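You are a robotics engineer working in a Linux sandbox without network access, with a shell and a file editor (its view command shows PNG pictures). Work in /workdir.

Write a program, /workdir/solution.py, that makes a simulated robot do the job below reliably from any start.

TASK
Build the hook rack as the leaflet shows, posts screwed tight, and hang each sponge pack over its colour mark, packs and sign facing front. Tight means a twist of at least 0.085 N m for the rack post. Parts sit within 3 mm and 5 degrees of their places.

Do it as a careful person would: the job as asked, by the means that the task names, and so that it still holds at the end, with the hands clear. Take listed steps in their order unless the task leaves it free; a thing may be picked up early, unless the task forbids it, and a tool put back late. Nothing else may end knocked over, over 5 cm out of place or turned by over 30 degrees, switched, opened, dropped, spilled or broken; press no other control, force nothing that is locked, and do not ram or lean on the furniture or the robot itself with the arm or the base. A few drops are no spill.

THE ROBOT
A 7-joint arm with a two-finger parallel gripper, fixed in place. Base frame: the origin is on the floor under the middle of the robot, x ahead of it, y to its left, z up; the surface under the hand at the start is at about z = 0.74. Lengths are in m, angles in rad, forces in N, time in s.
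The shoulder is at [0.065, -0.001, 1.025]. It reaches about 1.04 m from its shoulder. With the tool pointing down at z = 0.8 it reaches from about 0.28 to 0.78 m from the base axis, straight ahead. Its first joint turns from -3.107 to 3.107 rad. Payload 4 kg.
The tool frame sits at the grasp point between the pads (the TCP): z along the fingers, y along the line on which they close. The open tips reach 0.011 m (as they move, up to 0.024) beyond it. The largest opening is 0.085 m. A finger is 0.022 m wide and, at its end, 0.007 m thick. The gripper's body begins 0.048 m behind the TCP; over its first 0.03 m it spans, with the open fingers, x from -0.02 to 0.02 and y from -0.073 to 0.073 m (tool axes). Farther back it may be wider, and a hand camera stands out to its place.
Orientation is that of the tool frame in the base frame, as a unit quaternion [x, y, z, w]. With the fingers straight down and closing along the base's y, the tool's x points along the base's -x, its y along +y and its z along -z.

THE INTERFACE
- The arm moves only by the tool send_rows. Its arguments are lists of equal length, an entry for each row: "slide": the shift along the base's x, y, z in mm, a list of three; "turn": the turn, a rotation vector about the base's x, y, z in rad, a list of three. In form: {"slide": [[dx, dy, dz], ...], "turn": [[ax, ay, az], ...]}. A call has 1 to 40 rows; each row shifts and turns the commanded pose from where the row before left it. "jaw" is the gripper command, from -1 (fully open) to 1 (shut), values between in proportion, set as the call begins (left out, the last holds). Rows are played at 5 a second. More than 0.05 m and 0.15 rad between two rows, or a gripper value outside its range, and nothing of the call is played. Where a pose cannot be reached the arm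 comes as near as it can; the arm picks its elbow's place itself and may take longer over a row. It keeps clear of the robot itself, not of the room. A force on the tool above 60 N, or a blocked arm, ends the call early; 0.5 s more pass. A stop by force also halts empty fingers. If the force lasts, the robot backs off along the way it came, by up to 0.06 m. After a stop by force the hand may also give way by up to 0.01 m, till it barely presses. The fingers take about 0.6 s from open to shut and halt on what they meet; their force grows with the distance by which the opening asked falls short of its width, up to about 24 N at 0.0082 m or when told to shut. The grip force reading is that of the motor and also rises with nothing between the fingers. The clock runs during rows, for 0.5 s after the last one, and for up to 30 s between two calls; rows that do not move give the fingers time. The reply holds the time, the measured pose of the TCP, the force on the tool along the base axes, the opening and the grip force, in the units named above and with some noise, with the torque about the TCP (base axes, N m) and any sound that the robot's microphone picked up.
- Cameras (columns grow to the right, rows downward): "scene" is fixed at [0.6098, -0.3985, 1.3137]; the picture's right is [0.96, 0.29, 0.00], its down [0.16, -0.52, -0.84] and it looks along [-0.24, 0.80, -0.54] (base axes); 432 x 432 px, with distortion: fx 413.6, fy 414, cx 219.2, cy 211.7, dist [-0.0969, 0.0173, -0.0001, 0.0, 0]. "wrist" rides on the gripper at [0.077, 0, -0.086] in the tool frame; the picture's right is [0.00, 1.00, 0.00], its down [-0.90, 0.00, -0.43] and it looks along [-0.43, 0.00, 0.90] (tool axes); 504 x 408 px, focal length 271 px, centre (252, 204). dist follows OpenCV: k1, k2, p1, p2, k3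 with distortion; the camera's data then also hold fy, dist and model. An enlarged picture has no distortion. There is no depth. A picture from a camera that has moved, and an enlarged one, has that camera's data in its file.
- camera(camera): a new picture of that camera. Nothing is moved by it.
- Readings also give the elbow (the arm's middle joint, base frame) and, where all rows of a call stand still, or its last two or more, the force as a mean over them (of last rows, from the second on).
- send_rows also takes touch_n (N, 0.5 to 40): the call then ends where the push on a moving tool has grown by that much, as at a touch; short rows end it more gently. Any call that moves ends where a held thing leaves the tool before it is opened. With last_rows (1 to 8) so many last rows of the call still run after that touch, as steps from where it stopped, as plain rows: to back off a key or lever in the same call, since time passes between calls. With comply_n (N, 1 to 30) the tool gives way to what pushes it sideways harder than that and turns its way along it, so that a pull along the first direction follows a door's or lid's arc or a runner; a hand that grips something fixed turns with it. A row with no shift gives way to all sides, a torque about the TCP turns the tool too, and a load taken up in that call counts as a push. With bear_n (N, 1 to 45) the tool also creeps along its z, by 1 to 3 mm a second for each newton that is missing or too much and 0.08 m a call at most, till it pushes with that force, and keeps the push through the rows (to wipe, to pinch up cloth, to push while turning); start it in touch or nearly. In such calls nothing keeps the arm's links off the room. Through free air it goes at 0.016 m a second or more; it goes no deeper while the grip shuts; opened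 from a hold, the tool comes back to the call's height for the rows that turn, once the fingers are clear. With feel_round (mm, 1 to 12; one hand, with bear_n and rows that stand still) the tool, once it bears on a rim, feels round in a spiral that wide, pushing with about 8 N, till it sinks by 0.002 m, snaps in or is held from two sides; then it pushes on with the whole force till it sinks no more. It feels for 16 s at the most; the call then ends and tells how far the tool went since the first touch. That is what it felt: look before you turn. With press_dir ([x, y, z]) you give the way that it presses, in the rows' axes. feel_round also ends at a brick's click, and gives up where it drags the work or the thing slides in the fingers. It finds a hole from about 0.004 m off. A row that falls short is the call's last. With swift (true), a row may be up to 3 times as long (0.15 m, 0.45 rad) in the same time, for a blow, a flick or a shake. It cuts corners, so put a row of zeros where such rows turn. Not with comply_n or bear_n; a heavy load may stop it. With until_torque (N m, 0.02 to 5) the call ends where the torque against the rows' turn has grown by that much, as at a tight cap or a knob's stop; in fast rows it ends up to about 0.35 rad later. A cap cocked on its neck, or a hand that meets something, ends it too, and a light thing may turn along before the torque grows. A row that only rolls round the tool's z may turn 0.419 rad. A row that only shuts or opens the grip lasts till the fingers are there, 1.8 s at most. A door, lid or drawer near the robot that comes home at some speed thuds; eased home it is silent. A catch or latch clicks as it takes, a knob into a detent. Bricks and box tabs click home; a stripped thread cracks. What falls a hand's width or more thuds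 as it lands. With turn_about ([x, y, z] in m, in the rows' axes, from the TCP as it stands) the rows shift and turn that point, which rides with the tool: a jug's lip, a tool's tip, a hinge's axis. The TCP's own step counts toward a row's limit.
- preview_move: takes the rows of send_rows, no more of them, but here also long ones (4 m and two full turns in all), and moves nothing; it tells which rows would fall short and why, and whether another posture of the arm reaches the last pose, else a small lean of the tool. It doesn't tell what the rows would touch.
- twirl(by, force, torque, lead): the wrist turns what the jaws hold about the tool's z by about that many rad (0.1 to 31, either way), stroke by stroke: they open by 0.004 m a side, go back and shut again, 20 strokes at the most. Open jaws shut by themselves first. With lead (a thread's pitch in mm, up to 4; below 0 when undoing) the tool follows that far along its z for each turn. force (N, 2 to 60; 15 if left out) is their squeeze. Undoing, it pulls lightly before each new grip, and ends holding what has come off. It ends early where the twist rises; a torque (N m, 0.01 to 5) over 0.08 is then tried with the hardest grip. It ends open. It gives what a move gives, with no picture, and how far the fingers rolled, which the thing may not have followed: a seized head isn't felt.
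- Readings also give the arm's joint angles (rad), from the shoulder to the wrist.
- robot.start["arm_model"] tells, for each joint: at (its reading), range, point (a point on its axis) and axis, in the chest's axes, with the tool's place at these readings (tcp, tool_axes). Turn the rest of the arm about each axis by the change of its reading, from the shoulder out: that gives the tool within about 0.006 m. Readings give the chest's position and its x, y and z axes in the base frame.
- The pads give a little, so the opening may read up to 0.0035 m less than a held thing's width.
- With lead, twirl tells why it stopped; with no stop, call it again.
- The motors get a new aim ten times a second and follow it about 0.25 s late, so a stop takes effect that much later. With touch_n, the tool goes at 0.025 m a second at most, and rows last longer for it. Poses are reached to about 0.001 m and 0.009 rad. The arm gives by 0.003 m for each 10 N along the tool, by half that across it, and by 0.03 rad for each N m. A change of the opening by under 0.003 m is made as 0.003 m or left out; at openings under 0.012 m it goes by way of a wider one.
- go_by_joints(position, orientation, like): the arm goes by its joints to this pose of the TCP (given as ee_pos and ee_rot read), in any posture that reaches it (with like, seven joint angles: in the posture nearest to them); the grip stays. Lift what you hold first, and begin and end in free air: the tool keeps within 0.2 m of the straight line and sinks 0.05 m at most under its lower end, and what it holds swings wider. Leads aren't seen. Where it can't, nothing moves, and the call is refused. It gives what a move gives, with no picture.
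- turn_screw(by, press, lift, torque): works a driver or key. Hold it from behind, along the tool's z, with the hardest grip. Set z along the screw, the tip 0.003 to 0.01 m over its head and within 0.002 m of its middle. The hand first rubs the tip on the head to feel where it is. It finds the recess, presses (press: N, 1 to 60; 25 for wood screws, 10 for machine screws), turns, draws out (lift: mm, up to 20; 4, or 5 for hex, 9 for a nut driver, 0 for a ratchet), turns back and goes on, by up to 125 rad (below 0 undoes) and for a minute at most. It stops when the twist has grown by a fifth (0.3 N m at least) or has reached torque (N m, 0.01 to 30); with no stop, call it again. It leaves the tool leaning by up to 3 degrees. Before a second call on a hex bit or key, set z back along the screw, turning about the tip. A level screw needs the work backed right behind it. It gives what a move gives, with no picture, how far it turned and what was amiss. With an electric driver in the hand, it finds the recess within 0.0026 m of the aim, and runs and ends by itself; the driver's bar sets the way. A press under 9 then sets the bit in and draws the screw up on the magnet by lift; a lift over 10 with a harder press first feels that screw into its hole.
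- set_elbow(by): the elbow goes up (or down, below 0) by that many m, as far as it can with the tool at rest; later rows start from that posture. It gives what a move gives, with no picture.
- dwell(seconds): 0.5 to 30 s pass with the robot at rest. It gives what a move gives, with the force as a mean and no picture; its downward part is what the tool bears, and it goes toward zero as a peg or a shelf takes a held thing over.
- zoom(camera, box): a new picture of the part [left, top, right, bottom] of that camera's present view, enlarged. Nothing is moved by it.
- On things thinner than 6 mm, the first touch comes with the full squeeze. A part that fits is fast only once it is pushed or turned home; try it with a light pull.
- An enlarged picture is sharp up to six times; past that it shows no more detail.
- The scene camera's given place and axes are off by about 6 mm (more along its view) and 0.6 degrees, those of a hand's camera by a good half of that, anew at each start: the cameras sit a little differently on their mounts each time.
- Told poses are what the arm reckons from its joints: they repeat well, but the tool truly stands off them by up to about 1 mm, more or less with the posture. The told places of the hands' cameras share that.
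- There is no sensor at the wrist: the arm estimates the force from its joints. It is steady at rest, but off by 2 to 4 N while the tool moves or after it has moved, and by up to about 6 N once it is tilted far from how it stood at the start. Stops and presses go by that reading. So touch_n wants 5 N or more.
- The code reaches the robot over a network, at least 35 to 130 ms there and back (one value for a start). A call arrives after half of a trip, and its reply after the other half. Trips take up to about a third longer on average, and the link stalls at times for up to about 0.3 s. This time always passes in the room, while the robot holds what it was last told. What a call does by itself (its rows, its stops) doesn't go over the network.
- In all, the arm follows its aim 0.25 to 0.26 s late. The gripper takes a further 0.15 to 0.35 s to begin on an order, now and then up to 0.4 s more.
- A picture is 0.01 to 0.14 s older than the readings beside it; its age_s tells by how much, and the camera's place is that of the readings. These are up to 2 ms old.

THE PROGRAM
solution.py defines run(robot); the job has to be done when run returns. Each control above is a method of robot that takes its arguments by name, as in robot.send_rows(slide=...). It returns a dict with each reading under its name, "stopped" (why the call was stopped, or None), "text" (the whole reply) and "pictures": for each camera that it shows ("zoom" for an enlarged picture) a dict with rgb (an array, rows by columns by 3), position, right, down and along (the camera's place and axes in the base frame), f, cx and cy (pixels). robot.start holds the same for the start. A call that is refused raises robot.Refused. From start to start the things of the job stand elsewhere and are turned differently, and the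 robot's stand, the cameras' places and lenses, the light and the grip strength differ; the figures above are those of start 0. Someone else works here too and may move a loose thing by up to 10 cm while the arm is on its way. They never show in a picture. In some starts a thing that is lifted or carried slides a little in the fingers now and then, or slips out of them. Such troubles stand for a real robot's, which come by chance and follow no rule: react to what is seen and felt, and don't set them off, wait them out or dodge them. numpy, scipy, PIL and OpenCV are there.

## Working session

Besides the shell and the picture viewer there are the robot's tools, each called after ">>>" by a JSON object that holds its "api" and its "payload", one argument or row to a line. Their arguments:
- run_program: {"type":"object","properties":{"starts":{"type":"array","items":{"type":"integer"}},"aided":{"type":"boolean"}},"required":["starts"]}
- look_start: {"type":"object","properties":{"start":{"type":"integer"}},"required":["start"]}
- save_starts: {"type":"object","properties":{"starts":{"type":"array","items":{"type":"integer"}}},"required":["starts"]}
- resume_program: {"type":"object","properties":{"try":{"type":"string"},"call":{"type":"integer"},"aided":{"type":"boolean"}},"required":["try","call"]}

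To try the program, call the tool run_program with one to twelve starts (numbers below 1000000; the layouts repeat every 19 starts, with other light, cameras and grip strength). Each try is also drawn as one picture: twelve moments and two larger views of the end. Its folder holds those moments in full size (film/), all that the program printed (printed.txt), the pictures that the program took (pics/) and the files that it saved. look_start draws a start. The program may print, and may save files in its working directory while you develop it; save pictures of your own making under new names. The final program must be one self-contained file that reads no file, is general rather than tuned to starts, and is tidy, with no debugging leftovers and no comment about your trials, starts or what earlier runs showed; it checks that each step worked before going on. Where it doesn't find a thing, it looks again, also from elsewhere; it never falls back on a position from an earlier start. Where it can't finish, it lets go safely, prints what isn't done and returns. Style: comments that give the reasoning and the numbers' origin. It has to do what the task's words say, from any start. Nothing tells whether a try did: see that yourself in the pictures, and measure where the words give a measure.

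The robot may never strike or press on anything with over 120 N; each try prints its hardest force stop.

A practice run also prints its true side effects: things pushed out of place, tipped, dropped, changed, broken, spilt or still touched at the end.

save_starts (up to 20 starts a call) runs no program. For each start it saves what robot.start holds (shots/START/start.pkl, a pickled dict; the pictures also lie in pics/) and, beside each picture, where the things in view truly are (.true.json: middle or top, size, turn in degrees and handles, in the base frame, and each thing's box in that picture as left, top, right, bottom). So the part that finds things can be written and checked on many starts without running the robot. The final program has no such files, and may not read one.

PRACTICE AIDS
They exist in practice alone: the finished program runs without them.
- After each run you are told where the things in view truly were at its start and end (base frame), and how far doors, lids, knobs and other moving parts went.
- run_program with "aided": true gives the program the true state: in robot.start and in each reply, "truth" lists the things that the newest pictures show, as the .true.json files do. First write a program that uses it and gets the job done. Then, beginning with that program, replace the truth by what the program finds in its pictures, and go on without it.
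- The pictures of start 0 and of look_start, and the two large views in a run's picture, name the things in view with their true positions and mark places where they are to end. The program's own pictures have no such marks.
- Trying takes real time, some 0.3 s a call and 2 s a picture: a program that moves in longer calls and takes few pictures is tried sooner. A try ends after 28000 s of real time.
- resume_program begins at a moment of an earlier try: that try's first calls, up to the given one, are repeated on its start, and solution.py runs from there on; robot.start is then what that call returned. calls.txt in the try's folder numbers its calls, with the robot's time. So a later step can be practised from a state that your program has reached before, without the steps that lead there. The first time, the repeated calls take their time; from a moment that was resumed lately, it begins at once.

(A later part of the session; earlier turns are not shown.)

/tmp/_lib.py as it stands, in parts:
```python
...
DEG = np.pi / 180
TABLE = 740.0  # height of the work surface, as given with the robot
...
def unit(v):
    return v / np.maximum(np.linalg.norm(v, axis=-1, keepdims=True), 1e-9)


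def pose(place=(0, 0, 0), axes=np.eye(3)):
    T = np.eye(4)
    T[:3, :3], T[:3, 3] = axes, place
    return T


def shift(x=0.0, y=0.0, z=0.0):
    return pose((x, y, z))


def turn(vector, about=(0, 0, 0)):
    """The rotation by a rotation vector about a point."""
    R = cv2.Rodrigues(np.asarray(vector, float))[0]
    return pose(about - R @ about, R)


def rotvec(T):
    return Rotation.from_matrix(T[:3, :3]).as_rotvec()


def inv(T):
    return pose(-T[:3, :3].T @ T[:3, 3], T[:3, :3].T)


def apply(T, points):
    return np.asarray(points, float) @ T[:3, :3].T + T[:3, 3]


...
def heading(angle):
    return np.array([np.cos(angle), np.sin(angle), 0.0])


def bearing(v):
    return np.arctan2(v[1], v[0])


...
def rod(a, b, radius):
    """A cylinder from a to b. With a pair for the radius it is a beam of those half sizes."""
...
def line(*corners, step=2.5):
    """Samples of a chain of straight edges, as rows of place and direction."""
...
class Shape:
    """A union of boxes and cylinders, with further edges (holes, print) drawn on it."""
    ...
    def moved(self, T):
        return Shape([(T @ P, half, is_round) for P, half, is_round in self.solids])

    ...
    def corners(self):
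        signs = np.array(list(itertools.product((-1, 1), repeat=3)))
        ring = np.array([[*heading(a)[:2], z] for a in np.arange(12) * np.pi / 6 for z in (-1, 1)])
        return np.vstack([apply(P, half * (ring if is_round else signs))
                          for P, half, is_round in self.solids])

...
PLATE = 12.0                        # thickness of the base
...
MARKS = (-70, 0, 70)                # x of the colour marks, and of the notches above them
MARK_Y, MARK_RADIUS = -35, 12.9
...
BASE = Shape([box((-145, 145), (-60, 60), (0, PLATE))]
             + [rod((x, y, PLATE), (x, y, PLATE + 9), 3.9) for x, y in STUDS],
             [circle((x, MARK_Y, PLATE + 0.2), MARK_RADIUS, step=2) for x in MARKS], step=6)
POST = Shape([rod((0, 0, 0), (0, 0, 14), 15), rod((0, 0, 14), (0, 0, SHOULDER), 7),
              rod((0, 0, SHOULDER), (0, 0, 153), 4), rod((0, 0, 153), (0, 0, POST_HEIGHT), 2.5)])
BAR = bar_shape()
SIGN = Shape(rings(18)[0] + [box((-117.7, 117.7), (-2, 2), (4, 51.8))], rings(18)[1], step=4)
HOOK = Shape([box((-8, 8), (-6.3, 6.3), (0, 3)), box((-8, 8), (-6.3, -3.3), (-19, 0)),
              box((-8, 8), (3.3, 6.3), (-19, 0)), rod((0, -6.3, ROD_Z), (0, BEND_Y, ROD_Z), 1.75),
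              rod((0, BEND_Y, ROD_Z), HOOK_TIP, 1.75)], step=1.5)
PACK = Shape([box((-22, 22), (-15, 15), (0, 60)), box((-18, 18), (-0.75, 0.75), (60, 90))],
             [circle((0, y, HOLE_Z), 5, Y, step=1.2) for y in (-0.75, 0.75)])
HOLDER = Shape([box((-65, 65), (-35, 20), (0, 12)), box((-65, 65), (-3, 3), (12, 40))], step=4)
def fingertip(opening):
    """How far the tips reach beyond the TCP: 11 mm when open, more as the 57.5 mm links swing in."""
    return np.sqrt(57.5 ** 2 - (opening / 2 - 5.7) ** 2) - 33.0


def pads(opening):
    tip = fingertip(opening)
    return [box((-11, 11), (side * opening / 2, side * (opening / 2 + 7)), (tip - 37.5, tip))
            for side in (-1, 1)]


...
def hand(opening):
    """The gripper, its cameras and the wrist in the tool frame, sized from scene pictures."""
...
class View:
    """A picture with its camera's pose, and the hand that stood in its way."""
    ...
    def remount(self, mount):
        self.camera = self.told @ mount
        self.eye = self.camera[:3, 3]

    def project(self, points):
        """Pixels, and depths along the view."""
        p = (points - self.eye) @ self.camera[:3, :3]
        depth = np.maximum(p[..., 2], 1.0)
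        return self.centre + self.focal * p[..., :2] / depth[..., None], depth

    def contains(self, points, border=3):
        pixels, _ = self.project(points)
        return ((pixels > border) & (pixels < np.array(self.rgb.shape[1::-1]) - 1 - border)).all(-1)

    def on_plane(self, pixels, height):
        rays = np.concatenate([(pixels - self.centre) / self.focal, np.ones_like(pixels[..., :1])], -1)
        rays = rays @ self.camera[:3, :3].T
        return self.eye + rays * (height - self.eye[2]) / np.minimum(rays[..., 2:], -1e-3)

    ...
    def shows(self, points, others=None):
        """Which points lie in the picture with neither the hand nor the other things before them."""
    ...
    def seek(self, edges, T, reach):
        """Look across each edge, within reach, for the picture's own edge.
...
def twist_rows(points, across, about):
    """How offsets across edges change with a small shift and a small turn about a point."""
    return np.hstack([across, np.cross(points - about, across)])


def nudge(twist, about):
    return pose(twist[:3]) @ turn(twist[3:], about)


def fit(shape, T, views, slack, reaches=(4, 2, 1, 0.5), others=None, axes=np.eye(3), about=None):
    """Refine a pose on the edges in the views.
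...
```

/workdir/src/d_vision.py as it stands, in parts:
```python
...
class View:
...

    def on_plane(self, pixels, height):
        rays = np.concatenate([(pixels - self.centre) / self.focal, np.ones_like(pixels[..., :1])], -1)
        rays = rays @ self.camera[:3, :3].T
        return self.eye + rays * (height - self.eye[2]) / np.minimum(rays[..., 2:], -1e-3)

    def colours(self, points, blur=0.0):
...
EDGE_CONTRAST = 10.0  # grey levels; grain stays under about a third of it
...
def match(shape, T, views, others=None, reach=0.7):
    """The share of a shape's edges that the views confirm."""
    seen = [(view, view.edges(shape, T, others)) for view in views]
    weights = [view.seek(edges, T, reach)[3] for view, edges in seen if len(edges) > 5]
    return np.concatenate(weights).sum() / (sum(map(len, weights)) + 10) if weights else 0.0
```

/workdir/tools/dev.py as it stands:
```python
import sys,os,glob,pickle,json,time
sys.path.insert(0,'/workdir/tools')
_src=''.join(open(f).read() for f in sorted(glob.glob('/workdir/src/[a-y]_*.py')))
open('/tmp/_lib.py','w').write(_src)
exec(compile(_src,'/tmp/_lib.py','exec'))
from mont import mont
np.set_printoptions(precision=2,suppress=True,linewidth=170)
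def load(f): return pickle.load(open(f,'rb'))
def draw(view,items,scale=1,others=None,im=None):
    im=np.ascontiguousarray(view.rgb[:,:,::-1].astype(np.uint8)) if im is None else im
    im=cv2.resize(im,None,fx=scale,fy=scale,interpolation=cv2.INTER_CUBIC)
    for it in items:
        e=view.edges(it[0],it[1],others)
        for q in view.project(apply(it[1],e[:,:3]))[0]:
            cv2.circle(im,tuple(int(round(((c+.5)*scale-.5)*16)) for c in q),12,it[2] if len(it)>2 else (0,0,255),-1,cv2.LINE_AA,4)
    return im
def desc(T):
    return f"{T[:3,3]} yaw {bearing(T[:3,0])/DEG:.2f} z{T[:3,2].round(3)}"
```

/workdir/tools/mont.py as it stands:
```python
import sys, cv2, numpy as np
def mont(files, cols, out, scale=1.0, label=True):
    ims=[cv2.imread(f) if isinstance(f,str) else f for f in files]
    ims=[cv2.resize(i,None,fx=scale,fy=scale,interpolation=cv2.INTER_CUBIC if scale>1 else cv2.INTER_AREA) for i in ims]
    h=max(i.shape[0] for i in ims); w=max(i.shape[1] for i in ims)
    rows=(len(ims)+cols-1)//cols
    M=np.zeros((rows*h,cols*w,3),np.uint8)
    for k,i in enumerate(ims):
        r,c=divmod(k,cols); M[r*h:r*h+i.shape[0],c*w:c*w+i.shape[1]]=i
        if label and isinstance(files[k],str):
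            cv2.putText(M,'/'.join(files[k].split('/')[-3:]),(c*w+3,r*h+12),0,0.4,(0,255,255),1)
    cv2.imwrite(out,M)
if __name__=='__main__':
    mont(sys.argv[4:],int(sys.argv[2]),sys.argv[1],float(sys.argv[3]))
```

View /workdir/view/a.png

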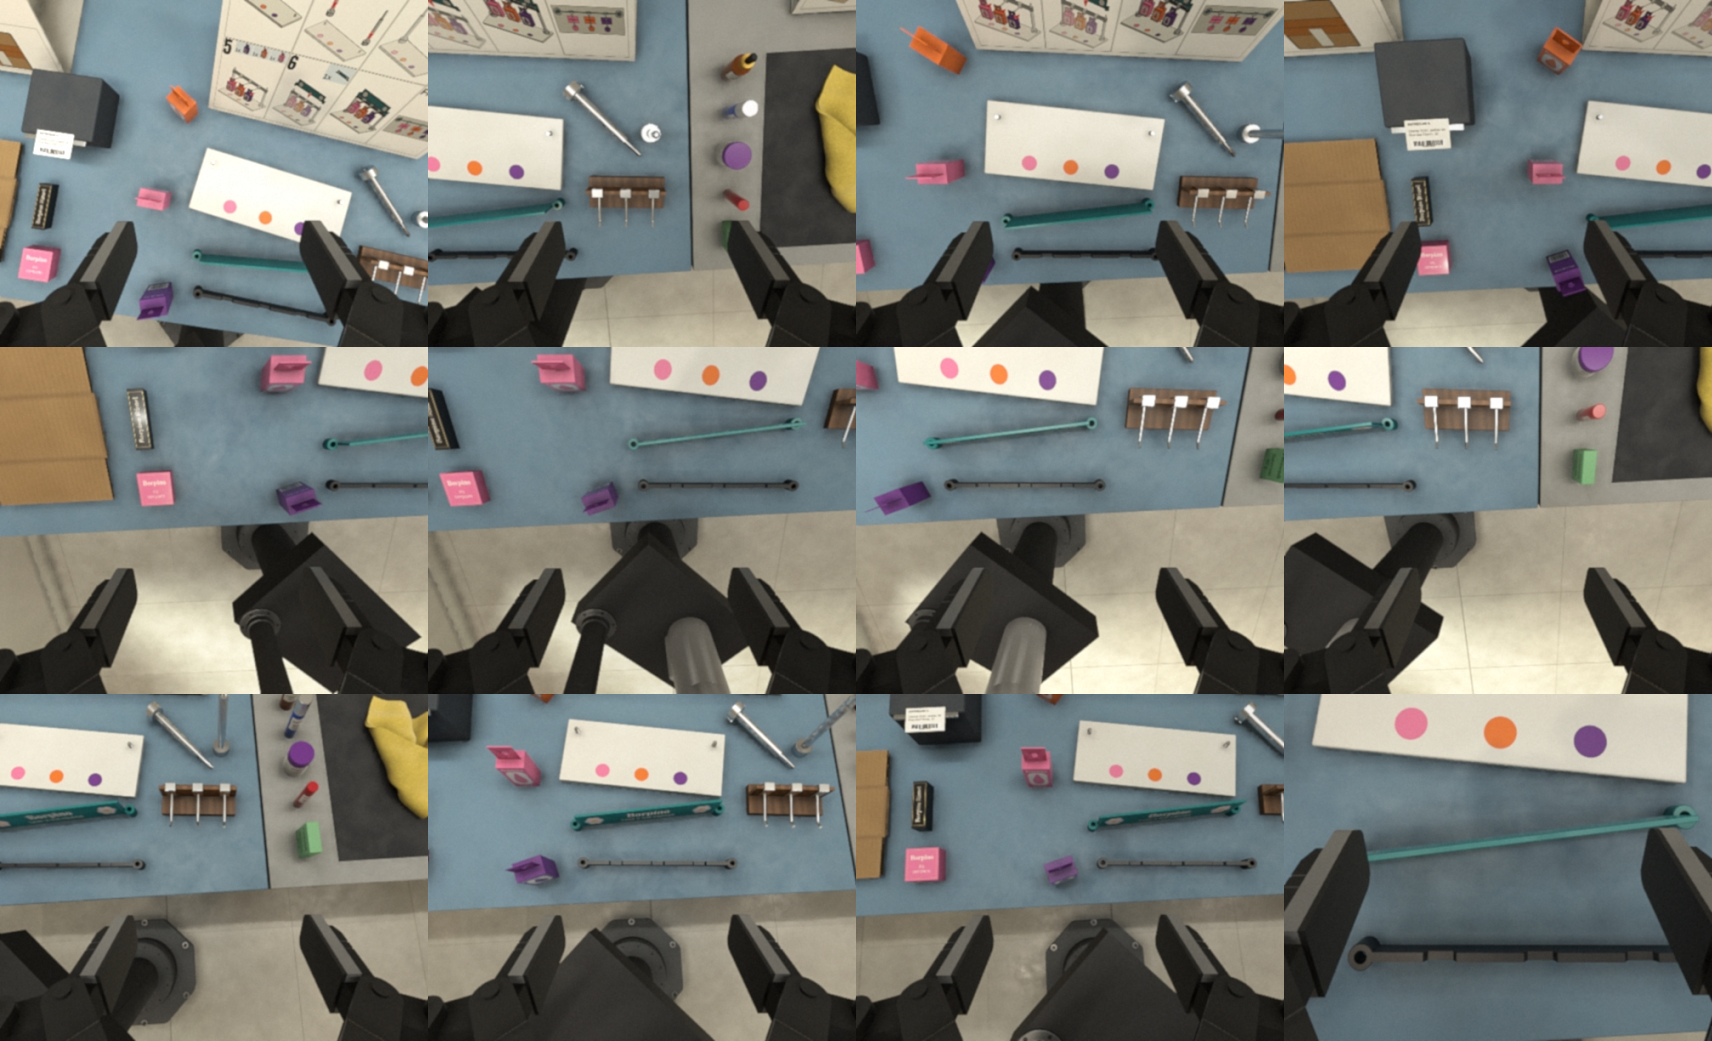

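```bash
cd /workdir && cat > /tmp/m.py <<'E'
exec(open('/workdir/tools/dev.py').read())
ims=[]
for s in (3,18,17):
    d=load(f'runs/006_start{s}/data.pkl')
    H=[t for t in d['start']['truth'] if t['name']=='saddle hook']
    tr=[t for v in d['views'] for t in (v['truth'] or []) if t['name']=='saddle hook']
    tr={tuple(t['centre']):t for t in tr}
    print(s,[(t['centre'],t['yaw'],t['tilt'],t['foot_top_z']) for t in tr.values()])
    c=1000*np.array(min(tr.values(),key=lambda t:t['centre'][2])['centre'])
    L=[]
    for v in d['views']:
        V=View(v['pic'],tool=v['tool'])
        if V.shows(c[None]).all() and V.contains(c,50): L.append((V.project(c)[1]/V.focal,V))
    L.sort(key=lambda a:a[0])
    for _,V in L[:4]:
        p,dep=V.project(c); r=int(75*V.focal/dep)
        im=cv2.getRectSubPix(V.rgb.astype(np.uint8),(2*r,2*r),tuple(map(float,p)))
        ims.append(cv2.resize(im[:,:,::-1],(330,330),interpolation=cv2.INTER_CUBIC))
mont(ims,4,'view/a.png',1)
m=d['start']['arm_model']; print(np.array(m['range']).T); print(np.array(m['axis'])); print(m['at'])
E
python3 /tmp/m.py
```

```text
3 [([0.46, 0.072, 0.771], -53.0, 3, [0.758, 0.783]), ([0.487, 0.037, 0.771], -53.0, 3, [0.758, 0.783]), ([0.523, -0.012, 0.761], 7.0, 6, [0.746, 0.775])]
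18 [([0.537, 0.143, 0.755], -17.0, 18, [0.734, 0.777]), ([0.589, 0.135, 0.771], -32.0, 3, [0.758, 0.783]), ([0.627, 0.111, 0.771], -32.0, 3, [0.758, 0.783])]
17 [([0.492, 0.178, 0.746], -135.0, 90, [0.734, 0.757]), ([0.558, 0.117, 0.771], -54.0, 3, [0.758, 0.783]), ([0.584, 0.08, 0.771], -54.0, 3, [0.758, 0.783])]
[[-3.05 -2.2  -3.05  0.03 -3.05 -2.04 -3.05]
 [ 3.05  2.2   3.05  2.53  3.05  2.04  3.05]]
[[ 0.    0.    1.  ]
 [-0.86  0.51  0.  ]
 [-0.26 -0.43 -0.86]
 [-0.79  0.61 -0.07]
 [-0.6  -0.73  0.32]
 [-0.77  0.64 -0.  ]
 [ 0.    0.    1.  ]]
[1.03254, 0.52622, 0.14539, 1.37602, -0.07662, 1.24529, 2.25915]
```

View /workdir/view/a.png

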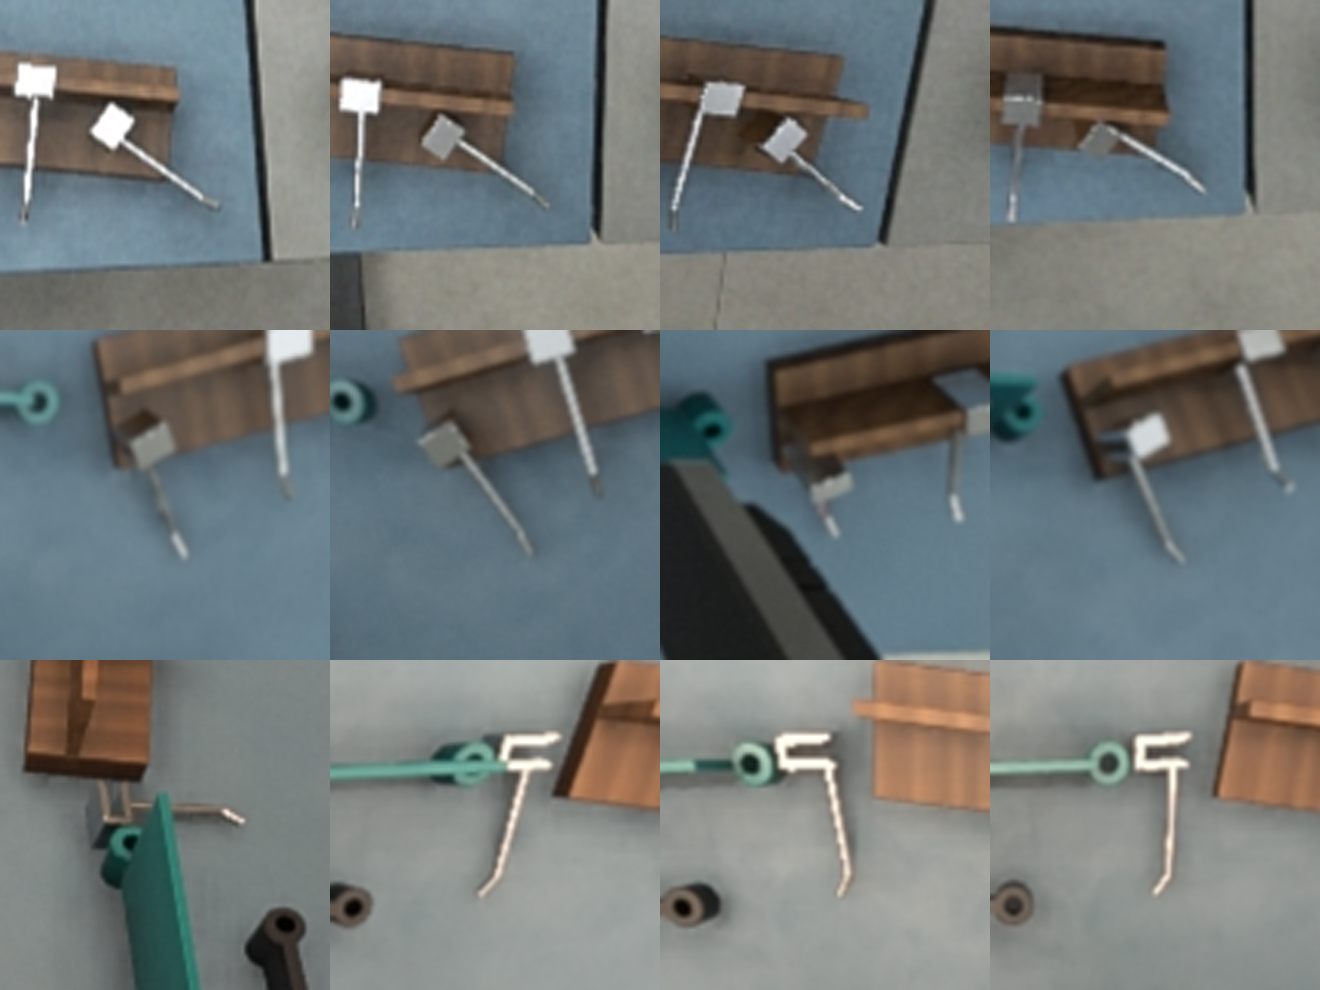

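```bash
cd /workdir && cat > src/e_find.py <<'E'

def find_base(view):
    """The base's pose, from its three marks: round spots on a pale ground, in a row."""
    pale = cv2.GaussianBlur(view.rgb.min(2), (0, 0), 0.7)
    spots = []
    for level in np.percentile(pale, 99) * np.linspace(0.9, 0.5, 5):
        for outline in cv2.findContours(np.uint8(pale < level), cv2.RETR_LIST, cv2.CHAIN_APPROX_NONE)[0]:
            rim = view.on_plane(outline[:, 0].astype(float), TABLE + PLATE)
            middle = rim.mean(0)
            radii = np.linalg.norm(rim - middle, axis=1)
            if (abs(radii.mean() - MARK_RADIUS) < 2.5 and radii.std() < 1.2
                    and all(np.linalg.norm(middle - spot) > 10 for spot in spots)):
                spots.append(middle)
    found = [(None, 0.45)]
    for a, b, c in itertools.permutations(spots, 3):
        if abs(np.linalg.norm(c - a) - np.ptp(MARKS)) < 8 and np.linalg.norm(a + c - 2 * b) < 6:
            guess = pose(b - PLATE * Z) @ turn(Z * bearing(c - a)) @ shift(y=-MARK_Y)
            found.append(fit(BASE, guess, [view], (5, 5, 8, 0.5, 0.5, 2), (5, 3, 1.5)))
    return max(found, key=lambda f: f[1])[0]


def calibrate(views, base):
    """Find how the camera truly sits, together with the base's pose, from views all round it.

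    Only the marks are used: a glaring plate looks larger than it is, but a spot keeps its middle.
    Gives the mount, the base's pose, and the share of edges that matched.
    """
    marks = np.vstack(BASE.drawn)
    # The mount is off by some 4 mm and 0.4 degrees; the base lies level on the table.
    scale = np.array([4, 4, 4, *[0.4 * DEG] * 3, 10, 10, 1, 0.1 * DEG, 0.1 * DEG, 3 * DEG])
    start, state = pose((*base[:2, 3], TABLE)) @ turn(Z * bearing(base[:3, 0])), np.zeros(12)
    for reach in np.repeat((9, 6, 4, 2, 1, 0.5, 0.5), 3):
        twist = scale * state
        mount, base = nudge(twist[:6], np.zeros(3)), nudge(twist[6:], start[:3, 3]) @ start
        rows, offsets, weights = [], [], []
        for view in views:
            view.remount(mount)
            points, across, offset, weight = view.seek(marks, base, reach)
            rows.append(np.hstack([-twist_rows(points, across, view.eye) @ np.kron(np.eye(2), view.camera[:3, :3]),
                                   twist_rows(points, across, base[:3, 3])]) * scale)
            offsets.append(offset)
            weights.append(weight * view.shows(points))
        rows, offsets, weights = map(np.concatenate, (rows, offsets, weights))
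        weighted = rows.T * weights / max(reach, 1) ** 2
        state += np.linalg.solve(weighted @ rows + np.eye(12), weighted @ offsets - state)
    return mount, base, weights.mean()
E
cat >> tools/dev.py <<'E'
def dataset(s,run='006'):
    d=load(f'/workdir/runs/{run}_start{s}/data.pkl')
    V={}
    for v in d['views']:
        w=View(v['pic'],tool=v['tool'],opening=v['opening']); V.setdefault(v['tag'],[]).append(w)
    tr={}
    for t in d['start']['truth']+[t for v in d['views'] for t in (v['truth'] or [])]: tr[(t['name'],tuple(t['centre']))]=t
    return V,list(tr.values())
STARTS=(14,0,1,3,5,6,16,17,18)
E
cat > /tmp/m.py <<'E'
exec(open('/workdir/tools/dev.py').read())
out={}
for s in STARTS:
    V,tr=dataset(s); t0=time.time()
    B=find_base(V['find'][0]); b=[t for t in tr if t['name']=='hook rack base'][0]
    m,B2,q=calibrate(V['calz'],B)
    m1,B1,q1=calibrate(V['cal'],B)
    f=V['fing'][0]; f.remount(m); tool=f.tool; f.tool=None
    P=Shape(pads(f.opening),step=1)
    T,sc=fit(P,tool,[f],(2,2,2,.01,.01,.01),(2,1,.5,.3),others=Shape(hand(85).solids[2:]).moved(tool))
    print(s,m[:3,3],rotvec(m)*1e3,'| full-zoom',(m1-m)[:3,3],'| B',B2[:3,3]-np.array(b['centre'])*[1e3,1e3,0],round(bearing(B2[:3,0])/DEG-b['yaw'],1),round(q,2),'| pads',(inv(tool)@T)[:3,3],round(sc,2),round(time.time()-t0,1))
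    out[s]=(m,B2)
pickle.dump(out,open('/workdir/tools/cal.pkl','wb'))
E
python3 /tmp/m.py
```

```text
14 [-3.68  1.4  -0.05] [ 5.17  3.98 -0.42] | full-zoom [ 0.21  0.09 -0.36] | B [  0.28   0.97 739.89] -0.1 0.96 | pads [0. 0. 0.] 0.0 0.4Traceback (most recent call last):
  File "/tmp/m.py", line 6, in <module>
    m,B2,q=calibrate(V['calz'],B)
           ~~~~~~~~~^^^^^^^^^^^^^
  File "/tmp/_lib.py", line 448, in calibrate
    start, state = pose((*base[:2, 3], TABLE)) @ turn(Z * bearing(base[:3, 0])), np.zeros(12)
                          ~~~~^^^^^^^
TypeError: 'NoneType' object is not subscriptable
```

```bash
cd /workdir && sed -i 's/solids\[2:\])/solids[2:12])/; s/B=find_base(V\[.find.\]\[0\]);/B=next(b for b in map(find_base,V["find"]+V["cal"]) if b is not None);/' /tmp/m.py && cat >> /tmp/m.py <<'E'
mont([draw(f,[(P,T)],2,Shape(hand(85).solids[2:12]).moved(tool))],1,'view/a.png',1)
E
python3 /tmp/m.py
```

```text
14 [-3.68  1.4  -0.05] [ 5.17  3.98 -0.42] | full-zoom [ 0.21  0.09 -0.36] | B [  0.28   0.97 739.89] -0.1 0.96 | pads [-0.6  -0.13  0.44] 0.71 0.5
0 [-4.95 -3.7   1.4 ] [3.38 6.09 9.55] | full-zoom [-0.63 -0.11 -0.7 ] | B [  0.13   0.03 739.71] -0.3 0.87 | pads [-0.06 -1.7  -0.91] 0.65 0.4
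1 [-5.35 -1.33 -2.46] [-0.81 -0.85 -7.24] | full-zoom [ 0.08 -0.81 -0.22] | B [ -0.32   0.18 739.94] 0.6 0.94 | pads [ 0.16  0.35 -0.7 ] 0.76 0.4
3 [ 1.53 -2.61 -9.61] [-9.41 -2.3  -1.47] | full-zoom [-0.28 -0.15 -0.45] | B [ -0.14  -1.09 740.29] -0.2 0.95 | pads [ 1.19 -0.17 -0.63] 0.76 0.4
5 [-3.3  -3.97 -2.52] [-3.39 -3.78  2.23] | full-zoom [ 0.21  0.2  -0.24] | B [ -1.04  -0.46 740.54] -0.9 0.97 | pads [ 0.29 -0.21 -0.12] 0.7 0.4
6 [ 0.21  1.15 -4.83] [3.95 3.13 3.25] | full-zoom [-0.31  0.06 -0.32] | B [  0.26   0.02 740.16] -0.3 0.97 | pads [ 0.21 -0.68 -0.07] 0.73 0.4
16 [-2.16 -3.23  0.23] [-0.14 -2.15  2.13] | full-zoom [-0.02  0.31 -0.58] | B [  0.74   0.41 740.3 ] -0.0 0.97 | pads [ 0.75  0.39 -0.07] 0.7 0.4
17 [-2.27  2.31  1.92] [-0.5   2.09 -0.25] | full-zoom [ 0.01  0.16 -0.24] | B [ -0.83   0.41 740.09] -0.0 0.98 | pads [ 0.8  -0.02 -0.32] 0.77 0.4
18 [ 1.59 -2.13  3.55] [-0.95  1.02 -1.8 ] | full-zoom [-0.1   0.33 -0.6 ] | B [ -0.24   0.55 739.97] 0.1 0.92 | pads [ 0.55  0.18 -0.09] 0.69 0.4
```

View /workdir/view/a.png

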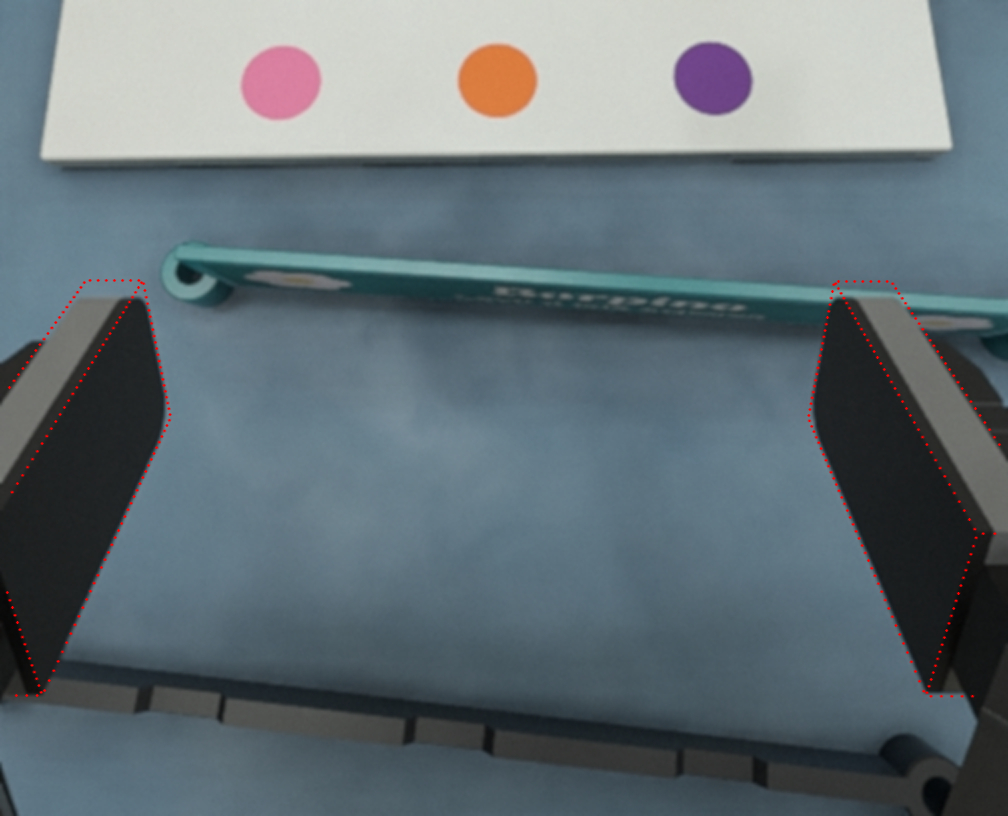

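```bash
cd /workdir && python3 - <<'E'
s=open('src/e_find.py').read()
i=s.index('def calibrate')
s=s[:i]+'''def calibrate(views, fingers, base):
    """Find how the camera truly sits, and the base's pose.

    The views show the base from all round. Only its marks are used: a glaring plate looks larger
    than it is, but a spot keeps its middle. The view of the fingers ties the result to the pads.
    Gives the mount, the base's pose, and the share of edges that matched.
    """
    tip = fingertip(fingers.opening)
    outline = np.vstack([line((11, y, tip - 3), (-11, y, tip - 3), step=1) + [0, 0, 3, 0, 0, 0]
                         for y in np.array([-0.5, 0.5]) * fingers.opening]
                        + [line((-11, y, tip - 4), (-11, y, tip - 30), step=1)
                           for y in np.array([-0.5, 0.5]) * fingers.opening])
    # The mount is off by some 4 mm and 0.4 degrees; the base lies level on the table.
    scale = np.array([4, 4, 4, *[0.4 * DEG] * 3, 10, 10, 1, 0.1 * DEG, 0.1 * DEG, 3 * DEG])
    start, state = pose((*base[:2, 3], TABLE)) @ turn(Z * bearing(base[:3, 0])), np.zeros(12)
    for reach in np.repeat((9, 6, 4, 2, 1, 0.5, 0.5), 3):
        twist = scale * state
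        mount, base = nudge(twist[:6], np.zeros(3)), nudge(twist[6:], start[:3, 3]) @ start
        rows, offsets, weights = [], [], []
        for view in [*views, fingers]:
            view.remount(mount)
            on_base = view is not fingers
            points, across, offset, weight = (view.seek(np.vstack(BASE.drawn), base, reach) if on_base
                                              else view.seek(outline, view.tool, max(reach, 1)))
            by_mount = -twist_rows(points, across, view.eye) @ np.kron(np.eye(2), view.camera[:3, :3])
            rows.append(np.hstack([by_mount, on_base * twist_rows(points, across, base[:3, 3])]) * scale)
            offsets.append(offset)
            # The pads' edges can only be told apart once the marks have come close.
            weights.append(weight * (view.shows(points) if on_base else 2 * (reach <= 2)))
        rows, offsets, weights = map(np.concatenate, (rows, offsets, weights))
        weighted = rows.T * weights / max(reach, 1) ** 2
        state += np.linalg.solve(weighted @ rows + np.eye(12), weighted @ offsets - state)
    return mount, base, match(BASE, base, views)


class Field:
    """What several views show above a patch of the table, as grids of level slices."""

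    def __init__(self, views, middle, half, step=2.5):
        """middle is a pose on the table, and half the patch's extent along its x and y."""
        self.views, self.middle, self.step = views, middle, step
        ticks = [np.arange(-h, h, step) for h in half]
        self.grid = apply(middle, np.stack([*np.meshgrid(*ticks, indexing="ij"),
                                            np.zeros([len(t) for t in ticks])], -1)).astype(np.float32)
        self.slices, self.responses = {}, {}
        self.tensors = [self.edge_tensor(view) for view in views]

    def edge_tensor(self, view):
        """For each pixel, tt' - nn' (six numbers) of its edge: t runs along it and n across.

        With a direction d, d'(tt' - nn')d is 1 for an edge along d, -1 for one across it, and 0
        on average for clutter. A seventh number tells whether the pixel is of any use.
        """
        rgb = cv2.GaussianBlur(view.rgb, (0, 0), 0.6)
        gx, gy = (cv2.Sobel(rgb, cv2.CV_32F, *order, scale=0.25) for order in ((1, 0), (0, 1)))
        cos, sin = (gx * gx - gy * gy).sum(2), (2 * gx * gy).sum(2)
        strength = np.hypot(cos, sin)
        angle = np.arctan2(sin, cos)[..., None] / 2
        rays = view.rays()
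        n = unit(np.cross(rays, np.cos(angle) * view.camera[:3, 1] - np.sin(angle) * view.camera[:3, 0]))
        t = np.cross(rays, n)
        weight = (strength / (strength + (1.5 * EDGE_CONTRAST) ** 2) * view.open)[..., None]
        tensor = np.dstack([weight * (pairs(t) - pairs(n)), view.open]).astype(np.float32)
        pixel = (view.eye[2] - TABLE) / view.focal
        return cv2.GaussianBlur(tensor, (0, 0), 0.6 * self.step / pixel)

    def gather(self, images, height):
        """Each view's image as it lies on the level at that height."""
        for view, image in zip(self.views, images):
            pixels = view.project(self.grid + np.float32(height * Z))[0].astype(np.float32)
            yield cv2.remap(image, pixels, None, cv2.INTER_LINEAR)

    def response(self, height, direction):
        """How well the views agree on an edge of that direction, all over one level."""
        level = 3 * round(height / 3)
        key = level, *np.round(4 * pairs(direction))
        if level not in self.slices:
            total = sum(self.gather(self.tensors, level))
            self.slices[level] = total[..., :6] / (total[..., 6:] + 0.7)
        if key not in self.responses:
            self.responses[key] = self.slices[level] @ np.float32(pairs(direction) * [1, 1, 1, 2, 2, 2])
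        return self.responses[key]

    def search(self, shape, rest, count, period=2 * np.pi):
        """The likeliest poses of a shape that lies in its rest pose, at any place and yaw."""
        rest = shift(*-apply(rest, shape.corners).mean(0)[:2]) @ rest
        eyes = apply(inv(rest), [130 * heading(a) + 400 * Z for a in np.arange(4) * np.pi / 2 + 0.6])
        edges = np.vstack([shape.edges(eye) for eye in eyes])
        edges = edges[np.random.default_rng(0).permutation(len(edges))[:120]]
        points, along = apply(rest, edges[:, :3]), edges[:, 3:] @ rest[:3, :3].T
        radius = np.linalg.norm(points[:, :2], axis=1).max()
        rim = int(radius / self.step) + 2
        rows, columns = self.grid.shape[:2]
        yaws = np.linspace(0, period, 1 + int(period * radius / (1.5 * self.step)), endpoint=False)
        best, best_yaw = np.full((rows, columns), -np.inf, np.float32), np.zeros((rows, columns))
        for yaw in yaws:
            R = turn(Z * yaw)[:3, :3]
            total = np.zeros((rows + 2 * rim, columns + 2 * rim), np.float32)
            cells = rim - np.round(points @ R.T / self.step).astype(int)
            for (i, j, _), p, d in zip(cells, points, along @ (self.middle[:3, :3] @ R).T):
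                total[i:i + rows, j:j + columns] += self.response(p[2], d)
            total = total[rim:-rim, rim:-rim]
            best_yaw[total > best] = yaw
            best = np.maximum(best, total)
        self.responses.clear()
        peaks = np.argwhere(best == cv2.dilate(best, np.ones((5, 5))))
        peaks = sorted(map(tuple, peaks), key=lambda cell: -best[cell])[:count]
        return [(best[cell] / len(points),
                 pose(self.grid[cell], self.middle[:3, :3]) @ turn(Z * best_yaw[cell]) @ rest) for cell in peaks]


def pairs(v):
    return v[..., [0, 1, 2, 0, 0, 1]] * v[..., [0, 1, 2, 1, 2, 2]]
'''
open('src/e_find.py','w').write(s)
s=open('src/d_vision.py').read()
s=s.replace('''    def on_plane(self, pixels, height):
        rays = np.concatenate([(pixels - self.centre) / self.focal, np.ones_like(pixels[..., :1])], -1)
        rays = rays @ self.camera[:3, :3].T
        return self.eye + rays * (height - self.eye[2]) / np.minimum(rays[..., 2:], -1e-3)
''','''    def rays(self, pixels=None):
        if pixels is None:
            pixels = np.dstack(np.meshgrid(*map(np.arange, self.rgb.shape[1::-1])))
        rays = np.concatenate([(pixels - self.centre) / self.focal, np.ones_like(pixels[..., :1])], -1)
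        return unit(rays) @ self.camera[:3, :3].T

    def on_plane(self, pixels, height):
        rays = self.rays(pixels)
        return self.eye + rays * (height - self.eye[2]) / np.minimum(rays[..., 2:], -1e-3)

    def silhouette(self, shape, grow=0):
        """The pixels that a shape covers, with a rim of so many more."""
        mask = np.zeros(self.rgb.shape[:2], np.uint8)
        for solid in shape.solids:
            pixels, depth = self.project(Shape([solid]).corners)
            if depth.min() > 1:
                cv2.fillConvexPoly(mask, cv2.convexHull(np.int32(np.clip(pixels.round(), -9999, 9999))), 1)
        return cv2.dilate(mask, np.ones((2 * grow + 1,) * 2)) > 0

    @cached_property
    def open(self):
        """The pixels that the hand leaves free."""
        return ~self.silhouette(Shape(hand(round(self.opening)).solids[:11]).moved(self.tool), 3)
''')
open('src/d_vision.py','w').write(s)
E
cat > /tmp/m.py <<'E'
exec(open('/workdir/tools/dev.py').read())
out={}
for s in STARTS:
    V,tr=dataset(s); t0=time.time()
    B=next(b for b in map(find_base,V["find"]+V["cal"]) if b is not None); b=[t for t in tr if t['name']=='hook rack base'][0]
    f=V['fing'][0]
    m,B2,q=calibrate(V['calz'],f,B)
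    f.remount(m); tool=f.tool; f.tool=None
    P=Shape(pads(f.opening),step=1)
    T,sc=fit(P,tool,[f],(2,2,2,.01,.01,.01),(2,1,.5,.3),others=Shape(hand(85).solids[2:12]).moved(tool))
    print(s,m[:3,3],rotvec(m)*1e3,'| B',B2[:3,3]-np.array(b['centre'])*[1e3,1e3,0],round(bearing(B2[:3,0])/DEG-b['yaw'],1),round(q,2),'| pads',(inv(tool)@T)[:3,3],round(sc,2),round(time.time()-t0,1))
    out[s]=(m,B2)
pickle.dump(out,open('/workdir/tools/cal.pkl','wb'))
E
python3 /tmp/m.py
cat > /tmp/s.py <<'E'
exec(open('/workdir/tools/dev.py').read())
CAL=load('/workdir/tools/cal.pkl')
LY=turn(X*94*DEG); LY=shift(z=-apply(LY,POST.corners)[:,2].min())@LY
K=[('sign',SIGN,np.eye(4),np.pi),('bar',BAR,np.eye(4),np.pi),('pack',PACK,np.eye(4),np.pi),('post',POST,np.eye(4),0),('post',POST,LY,2*np.pi),('hook',HOOK,shift(z=40)@turn(X*3*DEG),2*np.pi),('holder',HOLDER,np.eye(4),2*np.pi)]
for s in map(int,sys.argv[1:]):
    V,tr=dataset(s); m,B=CAL[s]; vs=V['sur']+V['find']+V['cal'][:1]
    for v in vs: v.remount(m)
    t0=time.time(); az=bearing(B[:3,3]-[60,0,0])
    F=Field(vs,pose((*B[:2,3],TABLE))@turn(Z*az)@shift(x=-30),(330,500))
    print('==',s,round(time.time()-t0,1))
    for name,sh,rest,per in K:
        t0=time.time(); C=F.search(sh,rest,6,per); o=''
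        for sc,T in C:
            c=apply(T,(sh.corners.max(0)+sh.corners.min(0))/2)
            d=min([np.linalg.norm(c-1000*np.array(t['centre'])) for t in tr if name in t['name'] and 'base' not in t['name'] and (name!='hook' or 'saddle' in t['name'])] or [999])
            o+=f' {sc:.2f}'+(f'[{d:.0f}]' if d<15 else '')
        print(name,round(time.time()-t0,1),o)
E
python3 /tmp/s.py 0 17 3
```

```text
14 [-3.41  1.06 -0.19] [4.11 3.06 0.06] | B [  0.28   0.96 739.92] -0.2 0.86 | pads [-0.31  0.02  0.39] 0.71 0.3
0 [-2.93 -3.77  2.25] [3.5  0.74 2.73] | B [  0.17   0.08 739.6 ] 0.1 0.75 | pads [-0.25  0.04 -0.1 ] 0.65 0.3
1 [-5.45 -1.25 -1.82] [-0.21 -1.08 -2.92] | B [ -0.36   0.09 739.77] 0.4 0.83 | pads [-0.16  0.02 -0.06] 0.77 0.3
3 [ 1.46 -1.24 -8.75] [-5.17 -1.67 -4.87] | B [ -0.13  -1.04 740.17] 0.0 0.81 | pads [-0.07  0.   -0.13] 0.77 0.3
5 [-3.35 -3.36 -2.22] [-1.55 -2.96 -2.97] | B [ -1.07  -0.44 740.48] -0.6 0.89 | pads [-0.12  0.06  0.12] 0.73 0.3
6 [ 0.77  1.59 -4.48] [ 5.38  2.17 -1.79] | B [  0.24   0.06 740.08] -0.0 0.84 | pads [-0.21 -0.01  0.16] 0.75 0.3
16 [-2.54 -2.16  0.71] [ 3.17 -1.3   4.51] | B [  0.74   0.35 740.28] -0.1 0.84 | pads [-0.17 -0.01  0.18] 0.7 0.3
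17 [-2.25  3.26  2.58] [ 2.56  2.11 -0.69] | B [ -0.83   0.42 739.94] -0.0 0.85 | pads [-0.11  0.02  0.09] 0.77 0.3
18 [ 1.46 -1.36  4.01] [ 1.56  1.2  -0.2 ] | B [ -0.22   0.55 739.85] -0.0 0.83 | pads [-0.16 -0.01  0.19] 0.69 0.3
== 0 0.7
sign 1.3  0.33[1] 0.29 0.24 0.23 0.22 0.22
bar 0.9  0.33[2] 0.22 0.22[14] 0.21 0.21 0.20
pack 1.2  0.24[1] 0.22[1] 0.21[2] 0.16 0.14 0.14
post 0.8  0.16[1] 0.12 0.10 0.10 0.07 0.07
post 1.9  0.23[8] 0.21 0.18 0.18 0.17 0.17
hook 0.6  0.25[2] 0.25[2] 0.24[2] 0.19 0.18 0.17
holder 0.8  0.28 0.28 0.27 0.25 0.24[2] 0.23
== 17 0.6
sign 1.3  0.41[1] 0.31 0.27 0.27 0.25 0.23
bar 0.9  0.39[1] 0.26 0.22 0.22 0.22 0.21
pack 1.2  0.27[1] 0.26[2] 0.24[2] 0.13 0.13[13] 0.12
post 0.8  0.12[1] 0.11 0.10 0.09 0.06 0.06
post 1.6  0.18 0.18[2] 0.18 0.17 0.16 0.16
hook 0.5  0.22[2] 0.21[2] 0.18 0.17 0.17 0.16
holder 0.8  0.28[1] 0.28 0.28 0.27 0.26 0.25
== 3 0.6
sign 1.4  0.37[1] 0.27 0.24[14] 0.23 0.22 0.20
bar 0.9  0.34[1] 0.24 0.21 0.20 0.20 0.20
pack 1.2  0.27[2] 0.26[1] 0.24[2] 0.13 0.13 0.13
post 0.8  0.16[1] 0.15[2] 0.12 0.10 0.10 0.07
post 1.6  0.18 0.17 0.16 0.16 0.16 0.16
hook 0.5  0.20[1] 0.20[1] 0.17 0.17 0.16 0.16
holder 0.7  0.28[1] 0.27 0.26 0.26 0.24 0.23
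```

```bash
cd /workdir && cat > /tmp/m.py <<'E'
exec(open('/workdir/tools/dev.py').read())
CAL=load('/workdir/tools/cal.pkl')
ims=[]
for s in (0,1,5,14):
    V,tr=dataset(s); m,B=CAL[s]
    L=[t for t in tr if 'leaflet' in t['name'] or 'sheet' in t['name'] or t.get('size',[0])[0]>.4]
    print(s,[(t['name'],t['centre'],t['size'],t['yaw'],t['tilt']) for t in L], B[:3,3])
    v=V['find'][0]; v.remount(m); items=[]
    for t in L:
        T=shift(t['centre'][0]*1000,t['centre'][1]*1000,TABLE)@turn(Z*t['yaw']*DEG)
        items.append((Shape([rod((0,-96,0),(0,96,265),(210,1))],step=8),T))
        print(apply(inv(B),T[:3,3]))
    ims.append(draw(v,items))
mont(ims,2,'view/a.png',1.2)
E
python3 /tmp/m.py
```

```text
0 [('hook rack leaflet', [0.674, 0.47, 0.873], [0.42, 0.193, 0.265], -50.0, 0)] [454.17 356.08 739.6 ]
[ 37.39 244.76   0.4 ]
1 [('hook rack leaflet', [0.72, 0.488, 0.873], [0.42, 0.193, 0.265], -60.0, 0)] [541.64 308.09 739.77]
[  38.88 -250.33    0.27]
5 [('hook rack leaflet', [0.715, 0.63, 0.873], [0.42, 0.193, 0.265], -35.0, 0)] [463.93 462.56 740.48]
[  3.58 301.76  -0.46]
14 [('hook rack leaflet', [0.758, 0.571, 0.873], [0.42, 0.193, 0.265], -40.0, 0)] [626.28 375.96 739.92]
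[-41.38 231.68   0.05]
```

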